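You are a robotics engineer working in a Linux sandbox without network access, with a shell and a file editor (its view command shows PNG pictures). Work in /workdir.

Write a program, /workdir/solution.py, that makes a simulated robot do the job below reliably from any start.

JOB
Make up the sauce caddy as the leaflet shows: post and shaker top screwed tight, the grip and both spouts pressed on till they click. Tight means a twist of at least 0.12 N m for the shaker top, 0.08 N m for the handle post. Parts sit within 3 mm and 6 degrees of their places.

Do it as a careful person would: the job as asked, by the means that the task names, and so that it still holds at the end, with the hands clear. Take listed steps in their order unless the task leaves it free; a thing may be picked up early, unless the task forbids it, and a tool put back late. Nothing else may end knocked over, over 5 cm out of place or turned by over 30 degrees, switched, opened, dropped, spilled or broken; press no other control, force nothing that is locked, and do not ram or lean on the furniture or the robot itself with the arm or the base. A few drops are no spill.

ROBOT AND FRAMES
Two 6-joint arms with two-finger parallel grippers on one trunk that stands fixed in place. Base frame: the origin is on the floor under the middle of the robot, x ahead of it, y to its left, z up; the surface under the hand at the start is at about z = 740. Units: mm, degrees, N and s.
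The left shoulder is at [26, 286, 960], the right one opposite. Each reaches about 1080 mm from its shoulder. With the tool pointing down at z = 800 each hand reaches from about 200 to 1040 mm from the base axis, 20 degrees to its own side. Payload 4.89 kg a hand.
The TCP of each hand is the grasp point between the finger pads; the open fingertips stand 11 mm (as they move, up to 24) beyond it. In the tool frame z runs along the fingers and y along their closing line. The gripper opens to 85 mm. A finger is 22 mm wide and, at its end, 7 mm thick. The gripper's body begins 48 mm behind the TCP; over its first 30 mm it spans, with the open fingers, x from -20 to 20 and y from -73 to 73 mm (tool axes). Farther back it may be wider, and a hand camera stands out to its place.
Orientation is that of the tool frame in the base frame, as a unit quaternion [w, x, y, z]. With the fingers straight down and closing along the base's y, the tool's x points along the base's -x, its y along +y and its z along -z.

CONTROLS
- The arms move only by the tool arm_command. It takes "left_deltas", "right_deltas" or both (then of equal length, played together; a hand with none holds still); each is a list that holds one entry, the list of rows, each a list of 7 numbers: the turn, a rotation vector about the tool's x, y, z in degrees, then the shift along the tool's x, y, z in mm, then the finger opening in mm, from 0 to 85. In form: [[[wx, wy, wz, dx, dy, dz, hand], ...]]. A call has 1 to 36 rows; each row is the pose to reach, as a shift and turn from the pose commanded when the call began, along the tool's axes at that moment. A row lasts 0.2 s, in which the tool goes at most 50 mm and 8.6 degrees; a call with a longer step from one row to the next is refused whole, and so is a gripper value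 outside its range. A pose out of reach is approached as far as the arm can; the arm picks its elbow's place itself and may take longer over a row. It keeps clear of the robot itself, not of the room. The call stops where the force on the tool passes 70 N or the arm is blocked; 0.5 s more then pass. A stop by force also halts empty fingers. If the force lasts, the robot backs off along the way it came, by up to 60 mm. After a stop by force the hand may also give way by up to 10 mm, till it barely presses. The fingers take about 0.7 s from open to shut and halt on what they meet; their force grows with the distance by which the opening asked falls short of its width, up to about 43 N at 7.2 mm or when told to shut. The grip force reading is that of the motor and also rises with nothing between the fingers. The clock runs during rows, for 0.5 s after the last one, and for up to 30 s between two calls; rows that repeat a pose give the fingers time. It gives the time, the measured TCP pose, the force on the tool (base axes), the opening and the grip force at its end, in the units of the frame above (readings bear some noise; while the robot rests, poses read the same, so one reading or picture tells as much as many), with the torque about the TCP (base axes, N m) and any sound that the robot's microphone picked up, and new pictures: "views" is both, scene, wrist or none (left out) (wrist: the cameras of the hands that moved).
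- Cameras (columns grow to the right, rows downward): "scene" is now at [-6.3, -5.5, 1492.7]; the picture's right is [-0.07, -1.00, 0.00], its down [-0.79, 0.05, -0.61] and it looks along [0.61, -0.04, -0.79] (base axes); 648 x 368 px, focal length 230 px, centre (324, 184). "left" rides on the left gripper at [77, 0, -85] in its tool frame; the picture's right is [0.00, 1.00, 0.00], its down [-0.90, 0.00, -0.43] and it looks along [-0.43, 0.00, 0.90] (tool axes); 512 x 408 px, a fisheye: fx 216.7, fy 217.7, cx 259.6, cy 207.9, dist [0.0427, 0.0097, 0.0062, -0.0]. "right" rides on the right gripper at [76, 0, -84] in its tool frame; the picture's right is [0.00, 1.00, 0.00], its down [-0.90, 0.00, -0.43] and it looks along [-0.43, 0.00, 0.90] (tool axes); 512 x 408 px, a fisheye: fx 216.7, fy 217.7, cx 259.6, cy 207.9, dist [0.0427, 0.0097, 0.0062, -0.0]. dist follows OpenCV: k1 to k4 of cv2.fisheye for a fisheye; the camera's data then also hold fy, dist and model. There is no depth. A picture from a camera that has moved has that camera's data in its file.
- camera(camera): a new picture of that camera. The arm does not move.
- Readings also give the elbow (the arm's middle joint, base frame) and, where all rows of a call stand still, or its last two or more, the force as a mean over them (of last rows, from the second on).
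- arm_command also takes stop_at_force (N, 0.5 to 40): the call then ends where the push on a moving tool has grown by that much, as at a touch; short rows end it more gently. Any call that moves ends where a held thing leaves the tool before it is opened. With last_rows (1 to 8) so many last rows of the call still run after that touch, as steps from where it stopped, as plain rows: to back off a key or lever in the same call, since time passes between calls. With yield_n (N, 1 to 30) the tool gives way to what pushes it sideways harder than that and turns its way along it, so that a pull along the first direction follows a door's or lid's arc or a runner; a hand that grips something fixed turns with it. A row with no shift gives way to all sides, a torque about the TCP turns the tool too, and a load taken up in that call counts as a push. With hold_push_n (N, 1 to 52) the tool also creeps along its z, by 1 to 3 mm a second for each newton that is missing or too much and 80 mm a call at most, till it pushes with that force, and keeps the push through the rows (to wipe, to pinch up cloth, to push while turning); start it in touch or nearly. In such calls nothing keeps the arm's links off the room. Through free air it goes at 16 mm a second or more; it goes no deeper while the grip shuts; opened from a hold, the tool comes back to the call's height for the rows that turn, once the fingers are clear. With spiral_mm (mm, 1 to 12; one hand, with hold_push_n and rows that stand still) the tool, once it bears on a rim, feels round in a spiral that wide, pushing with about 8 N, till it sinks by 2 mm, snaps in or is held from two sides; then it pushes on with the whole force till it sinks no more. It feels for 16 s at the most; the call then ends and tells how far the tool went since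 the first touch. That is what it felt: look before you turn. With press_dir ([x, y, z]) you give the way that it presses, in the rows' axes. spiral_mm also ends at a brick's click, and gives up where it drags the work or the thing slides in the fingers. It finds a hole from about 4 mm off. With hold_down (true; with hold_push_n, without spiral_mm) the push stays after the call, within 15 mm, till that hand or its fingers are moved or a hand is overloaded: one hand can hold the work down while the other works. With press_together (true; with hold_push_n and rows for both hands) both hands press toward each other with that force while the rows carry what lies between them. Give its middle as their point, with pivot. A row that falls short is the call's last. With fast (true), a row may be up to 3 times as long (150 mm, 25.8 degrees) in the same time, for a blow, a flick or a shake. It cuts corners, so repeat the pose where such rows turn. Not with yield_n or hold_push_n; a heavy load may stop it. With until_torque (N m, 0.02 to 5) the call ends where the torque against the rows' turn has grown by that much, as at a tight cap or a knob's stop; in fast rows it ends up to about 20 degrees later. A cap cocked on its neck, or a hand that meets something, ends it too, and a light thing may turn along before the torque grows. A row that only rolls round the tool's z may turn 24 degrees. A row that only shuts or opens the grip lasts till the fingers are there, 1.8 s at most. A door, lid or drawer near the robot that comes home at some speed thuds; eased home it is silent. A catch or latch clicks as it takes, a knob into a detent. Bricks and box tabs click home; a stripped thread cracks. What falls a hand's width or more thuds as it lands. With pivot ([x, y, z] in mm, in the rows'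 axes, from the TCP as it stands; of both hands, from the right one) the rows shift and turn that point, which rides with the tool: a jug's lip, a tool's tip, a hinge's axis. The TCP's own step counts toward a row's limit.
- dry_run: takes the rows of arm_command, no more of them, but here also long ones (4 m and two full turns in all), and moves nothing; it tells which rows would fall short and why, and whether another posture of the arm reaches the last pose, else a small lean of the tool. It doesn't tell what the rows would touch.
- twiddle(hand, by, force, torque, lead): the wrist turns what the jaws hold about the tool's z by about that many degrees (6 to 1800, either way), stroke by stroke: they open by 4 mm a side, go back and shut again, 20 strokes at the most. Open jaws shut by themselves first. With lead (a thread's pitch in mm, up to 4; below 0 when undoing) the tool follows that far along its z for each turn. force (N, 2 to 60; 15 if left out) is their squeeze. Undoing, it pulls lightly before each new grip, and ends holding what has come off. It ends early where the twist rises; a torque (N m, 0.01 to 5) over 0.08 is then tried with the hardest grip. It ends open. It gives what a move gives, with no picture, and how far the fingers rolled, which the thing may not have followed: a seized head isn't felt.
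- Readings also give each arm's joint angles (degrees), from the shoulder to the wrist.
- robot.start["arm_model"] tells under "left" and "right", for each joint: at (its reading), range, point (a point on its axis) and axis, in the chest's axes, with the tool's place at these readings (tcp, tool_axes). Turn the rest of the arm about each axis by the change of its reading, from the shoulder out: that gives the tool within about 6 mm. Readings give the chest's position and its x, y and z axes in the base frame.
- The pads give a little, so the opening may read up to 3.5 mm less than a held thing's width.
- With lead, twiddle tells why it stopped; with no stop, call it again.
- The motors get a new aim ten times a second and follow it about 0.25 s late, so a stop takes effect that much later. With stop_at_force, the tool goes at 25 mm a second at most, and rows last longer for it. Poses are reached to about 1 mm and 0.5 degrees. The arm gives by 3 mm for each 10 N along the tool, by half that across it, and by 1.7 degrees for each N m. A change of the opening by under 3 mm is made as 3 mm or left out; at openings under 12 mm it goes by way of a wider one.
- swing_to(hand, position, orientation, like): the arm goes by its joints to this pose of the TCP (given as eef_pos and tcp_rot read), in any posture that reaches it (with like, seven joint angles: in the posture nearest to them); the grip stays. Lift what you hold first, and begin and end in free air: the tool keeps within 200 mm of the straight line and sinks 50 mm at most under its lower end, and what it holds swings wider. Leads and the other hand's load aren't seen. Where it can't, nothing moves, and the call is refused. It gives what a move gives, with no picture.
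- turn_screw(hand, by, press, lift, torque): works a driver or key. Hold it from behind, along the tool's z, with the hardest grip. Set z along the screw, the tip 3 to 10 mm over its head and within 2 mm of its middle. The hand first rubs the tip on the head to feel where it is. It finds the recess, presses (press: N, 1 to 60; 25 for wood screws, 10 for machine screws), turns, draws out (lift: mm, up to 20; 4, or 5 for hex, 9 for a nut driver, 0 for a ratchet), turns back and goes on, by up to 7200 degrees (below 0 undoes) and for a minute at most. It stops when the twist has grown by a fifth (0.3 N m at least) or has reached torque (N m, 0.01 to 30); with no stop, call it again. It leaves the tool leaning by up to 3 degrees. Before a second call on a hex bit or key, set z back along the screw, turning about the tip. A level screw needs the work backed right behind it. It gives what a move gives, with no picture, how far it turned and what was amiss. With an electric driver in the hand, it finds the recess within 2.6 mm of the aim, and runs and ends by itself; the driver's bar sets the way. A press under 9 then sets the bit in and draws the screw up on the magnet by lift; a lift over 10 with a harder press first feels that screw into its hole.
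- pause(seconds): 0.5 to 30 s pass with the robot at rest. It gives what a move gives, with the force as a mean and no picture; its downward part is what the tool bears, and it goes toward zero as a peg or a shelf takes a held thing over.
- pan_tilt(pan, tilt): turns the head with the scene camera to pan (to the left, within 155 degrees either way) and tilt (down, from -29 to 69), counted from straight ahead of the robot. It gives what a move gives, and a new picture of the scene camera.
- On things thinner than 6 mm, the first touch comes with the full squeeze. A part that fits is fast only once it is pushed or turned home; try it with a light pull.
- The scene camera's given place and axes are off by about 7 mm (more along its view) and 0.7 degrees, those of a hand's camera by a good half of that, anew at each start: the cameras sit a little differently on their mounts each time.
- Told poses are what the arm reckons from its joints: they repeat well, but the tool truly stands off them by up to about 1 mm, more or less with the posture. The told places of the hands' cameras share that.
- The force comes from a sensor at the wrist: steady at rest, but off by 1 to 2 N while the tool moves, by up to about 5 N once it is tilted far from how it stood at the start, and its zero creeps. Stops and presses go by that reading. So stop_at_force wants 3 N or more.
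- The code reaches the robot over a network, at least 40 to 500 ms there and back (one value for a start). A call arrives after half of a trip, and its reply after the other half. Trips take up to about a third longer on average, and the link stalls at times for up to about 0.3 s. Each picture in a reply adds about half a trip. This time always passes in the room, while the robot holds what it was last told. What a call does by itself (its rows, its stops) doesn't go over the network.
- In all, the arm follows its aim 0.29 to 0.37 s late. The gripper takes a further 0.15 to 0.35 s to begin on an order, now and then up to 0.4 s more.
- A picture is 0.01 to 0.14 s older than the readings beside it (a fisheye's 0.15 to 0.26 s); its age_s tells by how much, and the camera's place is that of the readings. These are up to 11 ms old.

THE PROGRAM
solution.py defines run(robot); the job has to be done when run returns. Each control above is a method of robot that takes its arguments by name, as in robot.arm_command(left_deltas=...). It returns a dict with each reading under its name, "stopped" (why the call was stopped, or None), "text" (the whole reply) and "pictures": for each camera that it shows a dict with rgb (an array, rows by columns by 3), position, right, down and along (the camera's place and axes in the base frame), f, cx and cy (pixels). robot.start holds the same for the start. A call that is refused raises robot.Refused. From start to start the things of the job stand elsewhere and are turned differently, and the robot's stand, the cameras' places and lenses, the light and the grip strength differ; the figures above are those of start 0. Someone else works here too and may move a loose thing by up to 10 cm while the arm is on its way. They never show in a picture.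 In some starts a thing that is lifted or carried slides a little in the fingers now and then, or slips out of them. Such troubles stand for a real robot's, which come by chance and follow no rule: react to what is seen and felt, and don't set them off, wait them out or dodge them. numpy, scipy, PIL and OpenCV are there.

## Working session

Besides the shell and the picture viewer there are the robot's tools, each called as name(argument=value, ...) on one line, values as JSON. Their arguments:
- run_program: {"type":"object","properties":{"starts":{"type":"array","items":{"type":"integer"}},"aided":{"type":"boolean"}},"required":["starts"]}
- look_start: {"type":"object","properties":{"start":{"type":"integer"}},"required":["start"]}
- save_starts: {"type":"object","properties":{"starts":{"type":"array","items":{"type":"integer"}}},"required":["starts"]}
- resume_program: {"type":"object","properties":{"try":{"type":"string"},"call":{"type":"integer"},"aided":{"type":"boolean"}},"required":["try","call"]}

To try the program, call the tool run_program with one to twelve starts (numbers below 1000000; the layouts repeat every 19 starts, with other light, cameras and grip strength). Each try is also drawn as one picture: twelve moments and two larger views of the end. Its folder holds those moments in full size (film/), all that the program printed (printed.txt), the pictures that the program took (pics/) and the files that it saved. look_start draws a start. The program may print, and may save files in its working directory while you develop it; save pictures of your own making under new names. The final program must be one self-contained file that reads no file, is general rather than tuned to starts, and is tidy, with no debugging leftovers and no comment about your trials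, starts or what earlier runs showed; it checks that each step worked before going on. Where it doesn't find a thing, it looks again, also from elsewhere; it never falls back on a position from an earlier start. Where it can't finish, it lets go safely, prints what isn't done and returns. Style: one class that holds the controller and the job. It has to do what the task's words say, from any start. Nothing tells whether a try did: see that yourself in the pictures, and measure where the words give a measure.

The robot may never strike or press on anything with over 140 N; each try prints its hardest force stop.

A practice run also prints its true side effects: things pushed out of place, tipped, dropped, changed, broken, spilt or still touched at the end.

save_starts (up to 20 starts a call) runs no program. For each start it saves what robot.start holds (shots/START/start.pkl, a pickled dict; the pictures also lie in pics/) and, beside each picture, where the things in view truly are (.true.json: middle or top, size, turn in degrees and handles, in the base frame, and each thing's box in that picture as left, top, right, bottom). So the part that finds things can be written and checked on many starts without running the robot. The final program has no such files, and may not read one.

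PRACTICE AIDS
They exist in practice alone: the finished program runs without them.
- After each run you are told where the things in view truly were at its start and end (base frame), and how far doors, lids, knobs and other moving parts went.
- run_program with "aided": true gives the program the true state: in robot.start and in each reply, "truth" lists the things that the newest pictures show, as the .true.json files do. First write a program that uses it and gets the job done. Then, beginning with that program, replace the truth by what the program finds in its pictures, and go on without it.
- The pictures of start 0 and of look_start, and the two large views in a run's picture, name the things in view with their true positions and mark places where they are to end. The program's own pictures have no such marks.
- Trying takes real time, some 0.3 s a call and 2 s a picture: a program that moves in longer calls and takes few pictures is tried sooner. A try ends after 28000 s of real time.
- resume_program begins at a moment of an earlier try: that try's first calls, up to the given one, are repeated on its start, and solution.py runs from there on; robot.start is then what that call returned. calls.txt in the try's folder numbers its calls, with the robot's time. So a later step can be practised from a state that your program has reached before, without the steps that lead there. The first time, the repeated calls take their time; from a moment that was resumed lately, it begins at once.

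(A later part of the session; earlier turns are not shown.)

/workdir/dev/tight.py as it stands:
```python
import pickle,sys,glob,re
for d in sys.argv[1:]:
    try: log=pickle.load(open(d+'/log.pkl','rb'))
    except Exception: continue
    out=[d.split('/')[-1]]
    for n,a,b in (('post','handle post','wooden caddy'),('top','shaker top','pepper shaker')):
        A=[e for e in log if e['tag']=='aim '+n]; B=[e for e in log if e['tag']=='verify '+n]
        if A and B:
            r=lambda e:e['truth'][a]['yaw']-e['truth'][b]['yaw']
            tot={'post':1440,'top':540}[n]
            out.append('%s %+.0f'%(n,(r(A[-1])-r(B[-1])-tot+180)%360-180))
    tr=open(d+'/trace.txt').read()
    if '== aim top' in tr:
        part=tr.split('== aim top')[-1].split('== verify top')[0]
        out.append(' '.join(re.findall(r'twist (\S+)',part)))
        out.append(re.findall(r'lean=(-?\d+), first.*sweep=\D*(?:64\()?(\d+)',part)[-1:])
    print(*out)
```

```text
truly, at the end (base frame, mm): wooden caddy middle [717.0, -10.0, 761.0], turned -97.0 degrees; soy bottle middle [755.0, 54.0, 804.0], turned 100.0 degrees; vinegar bottle middle [737.0, -83.0, 809.0], turned -122.0 degrees; chilli pot middle [695.0, 61.0, 776.0], turned -117.0 degrees; pepper shaker middle [688.0, -6.0, 786.0], turned -128.0 degrees; toothpick holder middle [679.0, -74.0, 786.0], turned -31.0 degrees; chilli pot lid middle [696.0, 62.0, 809.0], turned -84.0 degrees; handle post middle [746.0, -14.0, 843.0], turned -152.0 degrees; handle grip middle [746.0, -14.0, 918.0], turned -155.0 degrees; red spout middle [755.0, 54.0, 865.0], turned 30.0 degrees; yellow spout middle [737.0, -83.0, 875.0], turned -3.0 degrees; shaker top middle [688.0, -6.0, 823.0], turned -162.0 degrees; tea tray middle [560.0,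 -605.0, 747.0], turned 0.0 degrees; tea strainer middle [745.0, -550.0, 765.0], turned -90.0 degrees; clay lid middle [745.0, -463.0, 754.0], turned -90.0 degrees
truly, parts that move: light switch rocker turns from -7 (shut) to 7 (open) degrees: 7 at the start, 7 to 7 on the way, 7 at the end; door lever turns from 0 (shut) to 40 (open) degrees: -0 at the start, -0 to -0 on the way, -0 at the end
The caddy is made up.
cpu 33 pecks {'grip': 4, 'red': 6, 'yellow': 3, 'pot': 3}

start 7: the program ran to its end; ended at 1174 s after 772 calls; force stops 0; side effects: none; picture: runs/032_start7/film.png
truly, at the start (base frame, mm): wooden caddy middle [436.0, -67.0, 761.0], turned -175.0 degrees; soy bottle middle [594.0, -106.0, 794.0], turned -130.0 degrees; vinegar bottle middle [576.0, -188.0, 799.0], turned 141.0 degrees; chilli pot middle [367.0, 91.0, 766.0], turned -116.0 degrees; pepper shaker middle [470.0, 53.0, 776.0], turned -147.0 degrees; toothpick holder middle [559.0, 173.0, 776.0], turned 58.0 degrees; chilli pot lid middle [380.0, -424.0, 754.0], turned -93.0 degrees; handle post middle [426.0, -318.0, 751.0], turned 177.0 degrees; handle grip middle [367.0, -214.0, 753.0], turned 0.0 degrees; red spout middle [501.0, -229.0, 756.0], turned -167.0 degrees; yellow spout middle [441.0, 176.0, 756.0], turned -117.0 degrees; shaker top middle [588.0, 8.0, 749.0], turned -30.0 degrees; caddy leaflet middle [716.0, -55.0, 883.0], turned -90.0 degrees; clay lid middle [545.0, -563.0, 754.0], turned -90.0 degrees; tea strainer middle [545.0, -650.0, 765.0], turned -90.0 degrees; clay cup middle [545.0, -736.0, 765.0], turned -90.0 degrees
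truly, at the end (base frame, mm): wooden caddy middle [437.0, -67.0, 761.0], turned -174.0 degrees; soy bottle middle [509.0, -91.0, 804.0], turned 139.0 degrees; vinegar bottle middle [372.0, -103.0, 809.0], turned 50.0 degrees; chilli pot middle [501.0, -32.0, 776.0], turned 154.0 degrees; pepper shaker middle [434.0, -38.0, 786.0], turned 55.0 degrees; toothpick holder middle [366.0, -45.0, 786.0], turned -91.0 degrees; chilli pot lid middle [501.0, -31.0, 809.0], turned -73.0 degrees; handle post middle [440.0, -97.0, 843.0], turned -154.0 degrees; handle grip middle [440.0, -97.0, 918.0], turned -90.0 degrees; red spout middle [509.0, -91.0, 865.0], turned 105.0 degrees; yellow spout middle [372.0, -103.0, 875.0], turned 155.0 degrees; shaker top middle [434.0, -38.0, 823.0], turned 97.0 degrees; clay lid middle [545.0, -563.0, 754.0], turned -90.0 degrees; tea strainer middle [545.0, -650.0, 765.0], turned -90.0 degrees; tea tray middle [360.0, -705.0, 747.0], turned 0.0 degrees; clay cup middle [545.0, -736.0, 765.0], turned -90.0 degrees
truly, parts that move: door lever turns from 0 (shut) to 40 (open) degrees: -0 at the start, -0 to -0 on the way, -0 at the end
m and 50.0 degrees; another post
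  dry aim pot right hand would fall short: row 10, 11, 12, 13 (row 10: joint 6 at its end (1 is at the shoulder); short by 4.0 mm and 58.0 degrees; another posture 
Setback: no free way for the right hand.
  in aim pot 429 right [369.   86.8 815.7  89.8  -0.1] ['snap']
  dry aim shaker left hand would fall short: row 9, 10, 11, 12 (row 9: joint 6 at its end (1 is at the shoulder); short by 5.0 mm and 130.0 degrees; another posture of
  dry aim shaker left hand would fall short: row 9, 10, 11, 12 (row 9: joint 6 at its end (1 is at the shoulder); short by 5.0 mm and 130.0 degrees; another posture of
  dry aim shaker left hand would fall short: row 9, 10, 11, 12 (row 9: joint 6 at its end (1 is at the shoulder); short by 5.0 mm and 130.0 degrees; another posture of
  dry aim shaker left hand would fall short: row 10, 11, 12, 13, 14 (row 10: joint 6 at its end (1 is at the shoulder); short by 5.0 mm and 133.0 degrees; another post
  dry aim shaker left hand would fall short: row 11, 12, 13, 14, 15 (row 11: joint 6 at its end (1 is at the shoulder); short by 4.0 mm and 138.0 degrees; another post
  dry aim shaker left hand would fall short: row 9, 10, 11, 12 (row 9: joint 6 at its end (1 is at the shoulder); short by 5.0 mm and 130.0 degrees; another posture of
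  dry aim shaker left hand would fall short: row 10, 11, 12, 13, 14 (row 10: joint 6 at its end (1 is at the shoulder); short by 5.0 mm and 133.0 degrees; another post
  dry aim shaker left hand would fall short: row 11, 12, 13, 14, 15 (row 11: joint 6 at its end (1 is at the shoulder); short by 4.0 mm and 138.0 degrees; another post
  dry aim shaker left hand would fall short: row 10, 11, 12, 13 (row 10: joint 6 at its end (1 is at the shoulder); short by 5.0 mm and 130.0 degrees; another posture 
  dry aim shaker left hand would fall short: row 11, 12, 13, 14, 15 (row 11: joint 6 at its end (1 is at the shoulder); short by 5.0 mm and 133.0 degrees; another post
  dry aim shaker left hand would fall short: row 12, 13, 14, 15, 16 (row 12: joint 6 at its end (1 is at the shoulder); short by 4.0 mm and 138.0 degrees; another post
  dry aim shaker left hand would fall short: row 10, 11, 12, 13, 14 (row 10: joint 6 at its end (1 is at the shoulder); short by 5.0 mm and 130.0 degrees; another post
Setback: no free way for the left hand.
  in aim shaker 530 left [470.2  47.1 826.1  90.2  11.4] []
The caddy is made up.
cpu 53 pecks {'post': 5, 'grip': 3, 'pot': 3, 'shaker': 4}

start 19: the program ran to its end; ended at 944 s after 662 calls; force stops 0; side effects: none; picture: runs/032_start19/film.png
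truly, at the start (base frame, mm): wooden caddy middle [530.0, -10.0, 761.0], turned -90.0 degrees; soy bottle middle [741.0, -281.0, 794.0], turned -55.0 degrees; vinegar bottle middle [633.0, -261.0, 799.0], turned 88.0 degrees; chilli pot middle [384.0, 34.0, 766.0], turned -115.0 degrees; pepper shaker middle [565.0, 235.0, 776.0], turned 20.0 degrees; toothpick holder middle [425.0, 200.0, 776.0], turned 49.0 degrees; chilli pot lid middle [457.0, -292.0, 754.0], turned -19.0 degrees; handle post middle [566.0, -269.0, 751.0], turned 98.0 degrees; handle grip middle [390.0, -135.0, 753.0], turned -117.0 degrees; red spout middle [409.0, -205.0, 756.0], turned 28.0 degrees; yellow spout middle [342.0, -40.0, 756.0], turned -79.0 degrees; shaker top middle [495.0, 226.0, 749.0], turned -170.0 degrees; caddy leaflet middle [712.0, 63.0, 883.0], turned -88.0 degrees; tea strainer middle [545.0, -550.0, 765.0], turned -90.0 degrees; clay lid middle [545.0, -463.0, 754.0], turned -90.0 degrees; clay cup middle [545.0, -636.0, 765.0], turned -90.0 degrees
truly, at the end (base frame, mm): wooden caddy middle [531.0, -10.0, 761.0], turned -90.0 degrees; soy bottle middle [561.0, 57.0, 804.0], turned -104.0 degrees; vinegar bottle middle [561.0, -78.0, 809.0], turned -50.0 degrees; chilli pot middle [501.0, 57.0, 776.0], turned 125.0 degrees; pepper shaker middle [501.0, -10.0, 786.0], turned 142.0 degrees; toothpick holder middle [502.0, -79.0, 786.0], turned -12.0 degrees; chilli pot lid middle [502.0, 57.0, 809.0], turned -108.0 degrees; handle post middle [561.0, -10.0, 843.0], turned 23.0 degrees; handle grip middle [561.0, -10.0, 918.0], turned 153.0 degrees; red spout middle [561.0, 57.0, 865.0], turned -18.0 degrees; yellow spout middle [561.0, -78.0, 875.0], turned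 130.0 degrees; shaker top middle [501.0, -10.0, 823.0], turned -74.0 degrees; tea strainer middle [545.0, -550.0, 765.0], turned -90.0 degrees; tea tray middle [360.0, -605.0, 747.0], turned 0.0 degrees; clay lid middle [545.0, -463.0, 754.0], turned -90.0 degrees; clay cup middle [545.0, -636.0, 765.0], turned -90.0 degrees
truly, parts that move: door lever turns from 0 (shut) to 40 (open) degrees: -0 at the start, -0 to -0 on the way, -0 at the end
 13, 14, 15, 16, 17 (row 13: joint 6 at its end (1 is at the shoulder); short by 8.0 mm and 108.0 degrees; another post
  dry stand post left hand would fall short: row 14, 15, 16, 17, 18, 19 (row 14: joint 6 at its end (1 is at the shoulder); short by 8.0 mm and 111.0 degrees; another 
  dry stand post left hand would fall short: row 12, 13, 14, 15, 16 (row 12: joint 6 at its end (1 is at the shoulder); short by 8.0 mm and 111.0 degrees; another post
  dry stand post left hand would fall short: row 11, 12, 13, 14 (row 11: joint 6 at its end (1 is at the shoulder); short by 8.0 mm and 108.0 degrees; another posture 
  dry stand post left hand would fall short: row 10, 11, 12 (row 10: joint 6 at its end (1 is at the shoulder); short by 6.0 mm and 105.0 degrees; another posture of t
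  dry stand post left hand would fall short: row 11, 12, 13, 14 (row 11: joint 6 at its end (1 is at the shoulder); short by 8.0 mm and 108.0 degrees; another posture 
  dry stand post left hand would fall short: row 10, 11, 12 (row 10: joint 6 at its end (1 is at the shoulder); short by 6.0 mm and 105.0 degrees; another posture of t
  dry stand post left hand would fall short: row 12, 13, 14, 15, 16 (row 12: joint 6 at its end (1 is at the shoulder); short by 8.0 mm and 111.0 degrees; another post
  dry stand post left hand would fall short: row 12, 13, 14, 15, 16 (row 12: joint 6 at its end (1 is at the shoulder); short by 8.0 mm and 111.0 degrees; another post
  dry stand post left hand would fall short: row 12, 13, 14, 15, 16 (row 12: joint 6 at its end (1 is at the shoulder); short by 8.0 mm and 111.0 degrees; another post
  dry stand post left hand would fall short: row 12, 13, 14, 15, 16 (row 12: joint 6 at its end (1 is at the shoulder); short by 8.0 mm and 111.0 degrees; another post
  dry stand post left hand would fall short: row 12, 13, 14, 15, 16 (row 12: joint 6 at its end (1 is at the shoulder); short by 9.0 mm and 111.0 degrees; another post
  dry stand post left hand would fall short: row 10, 11, 12 (row 10: joint 6 at its end (1 is at the shoulder); short by 7.0 mm and 105.0 degrees; another posture of t
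  dry stand post left hand would fall short: row 11, 12, 13, 14 (row 11: joint 6 at its end (1 is at the shoulder); short by 8.0 mm and 108.0 degrees; another posture 
Setback: no free way for the left hand.
  in stand post 114 left [ 562.8 -244.2  788.    97.7  -44.9] []
The caddy is made up.
cpu 43 pecks {'post': 3, 'grip': 5, 'red': 5, 'yellow': 6, 'top': 4}

start 20: the program ran to its end; ended at 820 s after 528 calls; force stops 0; side effects: none; picture: runs/032_start20/film.png
truly, at the start (base frame, mm): wooden caddy middle [593.0, -119.0, 761.0], turned -89.0 degrees; soy bottle middle [759.0, -380.0, 794.0], turned 110.0 degrees; vinegar bottle middle [563.0, -360.0, 799.0], turned -168.0 degrees; chilli pot middle [580.0, 54.0, 766.0], turned 121.0 degrees; pepper shaker middle [624.0, 154.0, 776.0], turned -142.0 degrees; toothpick holder middle [493.0, 18.0, 776.0], turned -85.0 degrees; chilli pot lid middle [435.0, -411.0, 754.0], turned 103.0 degrees; handle post middle [430.0, -273.0, 751.0], turned -98.0 degrees; handle grip middle [412.0, -49.0, 753.0], turned 53.0 degrees; red spout middle [353.0, -361.0, 756.0], turned 40.0 degrees; yellow spout middle [419.0, 85.0, 756.0], turned 175.0 degrees; shaker top middle [445.0, -157.0, 749.0], turned 71.0 degrees; clay lid middle [595.0, -563.0, 754.0], turned -90.0 degrees; caddy leaflet middle [758.0, -70.0, 883.0], turned -88.0 degrees; tea strainer middle [595.0, -650.0, 765.0], turned -90.0 degrees; tea tray middle [410.0, -705.0, 747.0], turned 0.0 degrees
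truly, at the end (base frame, mm): wooden caddy middle [594.0, -120.0, 761.0], turned -89.0 degrees; soy bottle middle [622.0, -52.0, 804.0], turned -25.0 degrees; vinegar bottle middle [625.0, -187.0, 809.0], turned 57.0 degrees; chilli pot middle [562.0, -52.0, 776.0], turned 0.0 degrees; pepper shaker middle [563.0, -121.0, 786.0], turned -34.0 degrees; toothpick holder middle [565.0, -187.0, 786.0], turned -145.0 degrees; chilli pot lid middle [563.0, -51.0, 809.0], turned 13.0 degrees; handle post middle [624.0, -119.0, 843.0], turned -113.0 degrees; handle grip middle [624.0, -119.0, 918.0], turned -38.0 degrees; red spout middle [622.0, -52.0, 865.0], turned 35.0 degrees; yellow spout middle [625.0, -187.0, 875.0], turned 40.0 degrees; shaker top middle [563.0, -121.0, 823.0], turned 88.0 degrees; clay lid middle [595.0, -563.0, 754.0], turned -90.0 degrees; tea tray middle [410.0, -705.0, 747.0], turned 0.0 degrees; tea strainer middle [595.0, -650.0, 765.0], turned -90.0 degrees; clay cup middle [595.0, -736.0, 765.0], turned -90.0 degrees
truly, parts that move: door lever turns from 0 (shut) to 40 (open) degrees: -0 at the start, -0 to -0 on the way, -0 at the end
The caddy is made up.
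cpu 40 pecks {'grip': 5, 'pot': 4}

start 21: the program ran to its end; ended at 822 s after 526 calls; force stops 0; side effects: none; picture: runs/032_start21/film.png
truly, at the start (base frame, mm): wooden caddy middle [707.0, 1.0, 761.0], turned -93.0 degrees; soy bottle middle [619.0, -231.0, 794.0], turned -81.0 degrees; vinegar bottle middle [720.0, -202.0, 799.0], turned 83.0 degrees; chilli pot middle [660.0, 229.0, 766.0], turned 64.0 degrees; pepper shaker middle [626.0, 155.0, 776.0], turned -111.0 degrees; toothpick holder middle [487.0, 72.0, 776.0], turned -75.0 degrees; chilli pot lid middle [494.0, -278.0, 754.0], turned 126.0 degrees; handle post middle [701.0, -360.0, 751.0], turned 123.0 degrees; handle grip middle [598.0, -330.0, 753.0], turned -147.0 degrees; red spout middle [781.0, -217.0, 756.0], turned 143.0 degrees; yellow spout middle [588.0, 226.0, 756.0], turned -141.0 degrees; shaker top middle [569.0, -15.0, 749.0], turned -158.0 degrees; clay lid middle [695.0, -463.0, 754.0], turned -90.0 degrees; tea strainer middle [695.0, -550.0, 765.0], turned -90.0 degrees; caddy leaflet middle [866.0, 45.0, 883.0], turned -90.0 degrees; tea tray middle [510.0, -605.0, 747.0], turned 0.0 degrees
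truly, at the end (base frame, mm): wooden caddy middle [707.0, 1.0, 761.0], turned -94.0 degrees; soy bottle middle [741.0, 67.0, 804.0], turned -126.0 degrees; vinegar bottle middle [732.0, -68.0, 809.0], turned 38.0 degrees; chilli pot middle [682.0, 71.0, 776.0], turned -56.0 degrees; pepper shaker middle [677.0, 2.0, 786.0], turned 83.0 degrees; toothpick holder middle [672.0, -64.0, 786.0], turned -134.0 degrees; chilli pot lid middle [681.0, 70.0, 809.0], turned 36.0 degrees; handle post middle [737.0, -1.0, 843.0], turned 130.0 degrees; handle grip middle [737.0, -1.0, 918.0], turned 138.0 degrees; red spout middle [741.0, 67.0, 865.0], turned 83.0 degrees; yellow spout middle [732.0, -68.0, 875.0], turned -82.0 degrees; shaker top middle [677.0, 2.0, 823.0], turned 131.0 degrees; tea tray middle [510.0, -605.0, 747.0], turned 0.0 degrees; tea strainer middle [695.0, -550.0, 765.0], turned -90.0 degrees; clay lid middle [695.0, -463.0, 754.0], turned -90.0 degrees; clay cup middle [695.0, -636.0, 765.0], turned -90.0 degrees
truly, parts that move: light switch rocker turns from -7 (shut) to 7 (open) degrees: 7 at the start, 7 to 7 on the way, 7 at the end; door lever turns from 0 (shut) to 40 (open) degrees: -0 at the start, -0 to -0 on the way, -0 at the end
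The caddy is made up.
cpu 34 pecks {'red': 3, 'yellow': 3}

start 22: the program ran to its end; ended at 1120 s after 550 calls; force stops 0; side effects: none; picture: runs/032_start22/film.png
truly, at the start (base frame, mm): wooden caddy middle [697.0, -31.0, 761.0], turned -90.0 degrees; soy bottle middle [557.0, -279.0, 794.0], turned 17.0 degrees; vinegar bottle middle [803.0, -285.0, 799.0], turned 134.0 degrees; chilli pot middle [602.0, 200.0, 766.0], turned 133.0 degrees; pepper shaker middle [714.0, 249.0, 776.0], turned 146.0 degrees; toothpick holder middle [559.0, 20.0, 776.0], turned 144.0 degrees; chilli pot lid middle [627.0, -293.0, 754.0], turned -175.0 degrees; handle post middle [621.0, -202.0, 751.0], turned 180.0 degrees; handle grip middle [521.0, -111.0, 753.0], turned 115.0 degrees; red spout middle [727.0, -231.0, 756.0], turned 89.0 degrees; yellow spout middle [541.0, 82.0, 756.0], turned 179.0 degrees; shaker top middle [686.0, 162.0, 749.0], turned -141.0 degrees; clay lid middle [695.0, -463.0, 754.0], turned -90.0 degrees; caddy leaflet middle [865.0, 62.0, 883.0], turned -91.0 degrees; tea strainer middle [695.0, -550.0, 765.0], turned -90.0 degrees; light switch rocker middle [936.0, 150.0, 1243.0], turned to 7.0 degrees (shut -7.0, open 7.0)
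truly, at the end (base frame, mm): wooden caddy middle [696.0, -31.0, 761.0], turned -90.0 degrees; soy bottle middle [727.0, 38.0, 804.0], turned -118.0 degrees; vinegar bottle middle [727.0, -99.0, 809.0], turned 90.0 degrees; chilli pot middle [665.0, 37.0, 776.0], turned 13.0 degrees; pepper shaker middle [665.0, -32.0, 786.0], turned 129.0 degrees; toothpick holder middle [666.0, -99.0, 786.0], turned 83.0 degrees; chilli pot lid middle [665.0, 39.0, 809.0], turned 96.0 degrees; handle post middle [726.0, -31.0, 843.0], turned 43.0 degrees; handle grip middle [726.0, -31.0, 918.0], turned 26.0 degrees; red spout middle [727.0, 38.0, 865.0], turned -45.0 degrees; yellow spout middle [727.0, -99.0, 875.0], turned -16.0 degrees; shaker top middle [665.0, -32.0, 823.0], turned 112.0 degrees; tea tray middle [510.0, -605.0, 747.0], turned 0.0 degrees; tea strainer middle [695.0, -550.0, 765.0], turned -90.0 degrees; clay lid middle [695.0, -463.0, 754.0], turned -90.0 degrees; clay cup middle [695.0, -636.0, 765.0], turned -90.0 degrees
truly, parts that move: light switch rocker turns from -7 (shut) to 7 (open) degrees: 7 at the start, 7 to 7 on the way, 7 at the end; door lever turns from 0 (shut) to 40 (open) degrees: -0 at the start, -0 to -0 on the way, -0 at the end
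The caddy is made up.
cpu 39 pecks {'post': 3, 'grip': 3, 'red': 3, 'pot': 4}
```

```bash
cd /workdir; ls; ls runs | tail -30; wc -l src/*; cat build.sh; cd dev; python3 tight.py ../runs/032*
```

```text
build.sh
dev
pics
runs
shots
solution.py
src
start0
027_start8
027_start9
028_start0
029_start0
029_start7
030_start7
031_start1
031_start10
031_start11
031_start12
031_start13
031_start2
031_start3
031_start4
031_start5
031_start6
031_start8
031_start9
032_start10
032_start14
032_start15
032_start16
032_start17
032_start18
032_start19
032_start20
032_start21
032_start22
032_start7
032_start8
  291 src/a_geometry.py
  397 src/b_vision.py
  292 src/c_motion.py
  155 src/d_seeing.py
  225 src/e_steps.py
   63 src/x_dev.py
   23 src/x_exp.py
    4 src/z_main.py
 1450 total
#!/bin/sh
cd /workdir; cat src/a_geometry.py src/b_vision.py src/c_motion.py src/d_seeing.py src/e_steps.py src/${1:-z_main}.py > solution.py; python3 -c "import ast;ast.parse(open('solution.py').read())"; wc -l solution.py
032_start10 post +0 top -7 0.022 0.015 0.015 0.032 0.061 0.118 0.124 0.120 0.107 0.115 0.117 0.136 0.096 0.124 0.166 [('-20', '115')]
032_start14 post +0 top -1 0.034 0.020 0.021 0.024 0.104 0.127 0.108 0.082 0.172 0.188 [('20', '120')]
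032_start15 post -1 top +0 0.025 0.027 -0.004 0.031 0.030 0.068 0.105 0.121 0.162 0.089 0.191 [('20', '90')]
032_start16 post +1 top +0 0.015 -0.000 0.036 -0.010 0.059 0.158 0.162 [('20', '110')]
032_start17 post +0 top +0 0.057 0.024 0.041 -0.009 0.055 0.139 0.142 [('-20', '115')]
032_start18 post +1 top +0 0.058 0.005 0.042 0.049 0.107 0.085 0.059 0.205 0.091 0.205 [('20', '125')]
032_start19 post +0 top -8 0.058 -0.004 0.051 -0.006 0.075 0.143 0.152 [('20', '110')]
032_start20 post +1 top +1 -0.016 0.020 0.029 0.040 0.048 0.142 0.282 [('20', '120')]
032_start21 post +0 top -5 0.052 0.066 0.020 0.034 0.177 0.161 0.152 [('20', '115')]
032_start22 post +1 top +0 0.006 0.064 0.021 0.010 0.116 0.137 0.098 0.098 0.132 0.200 [('20', '120')]
032_start7 post +1 top +0 0.012 0.020 0.044 0.034 0.021 0.187 0.146 0.189 [('20', '100')]
032_start8 post +1 top -8 0.036 0.020 0.026 0.036 0.064 0.180 0.135 [('20', '120')]
```

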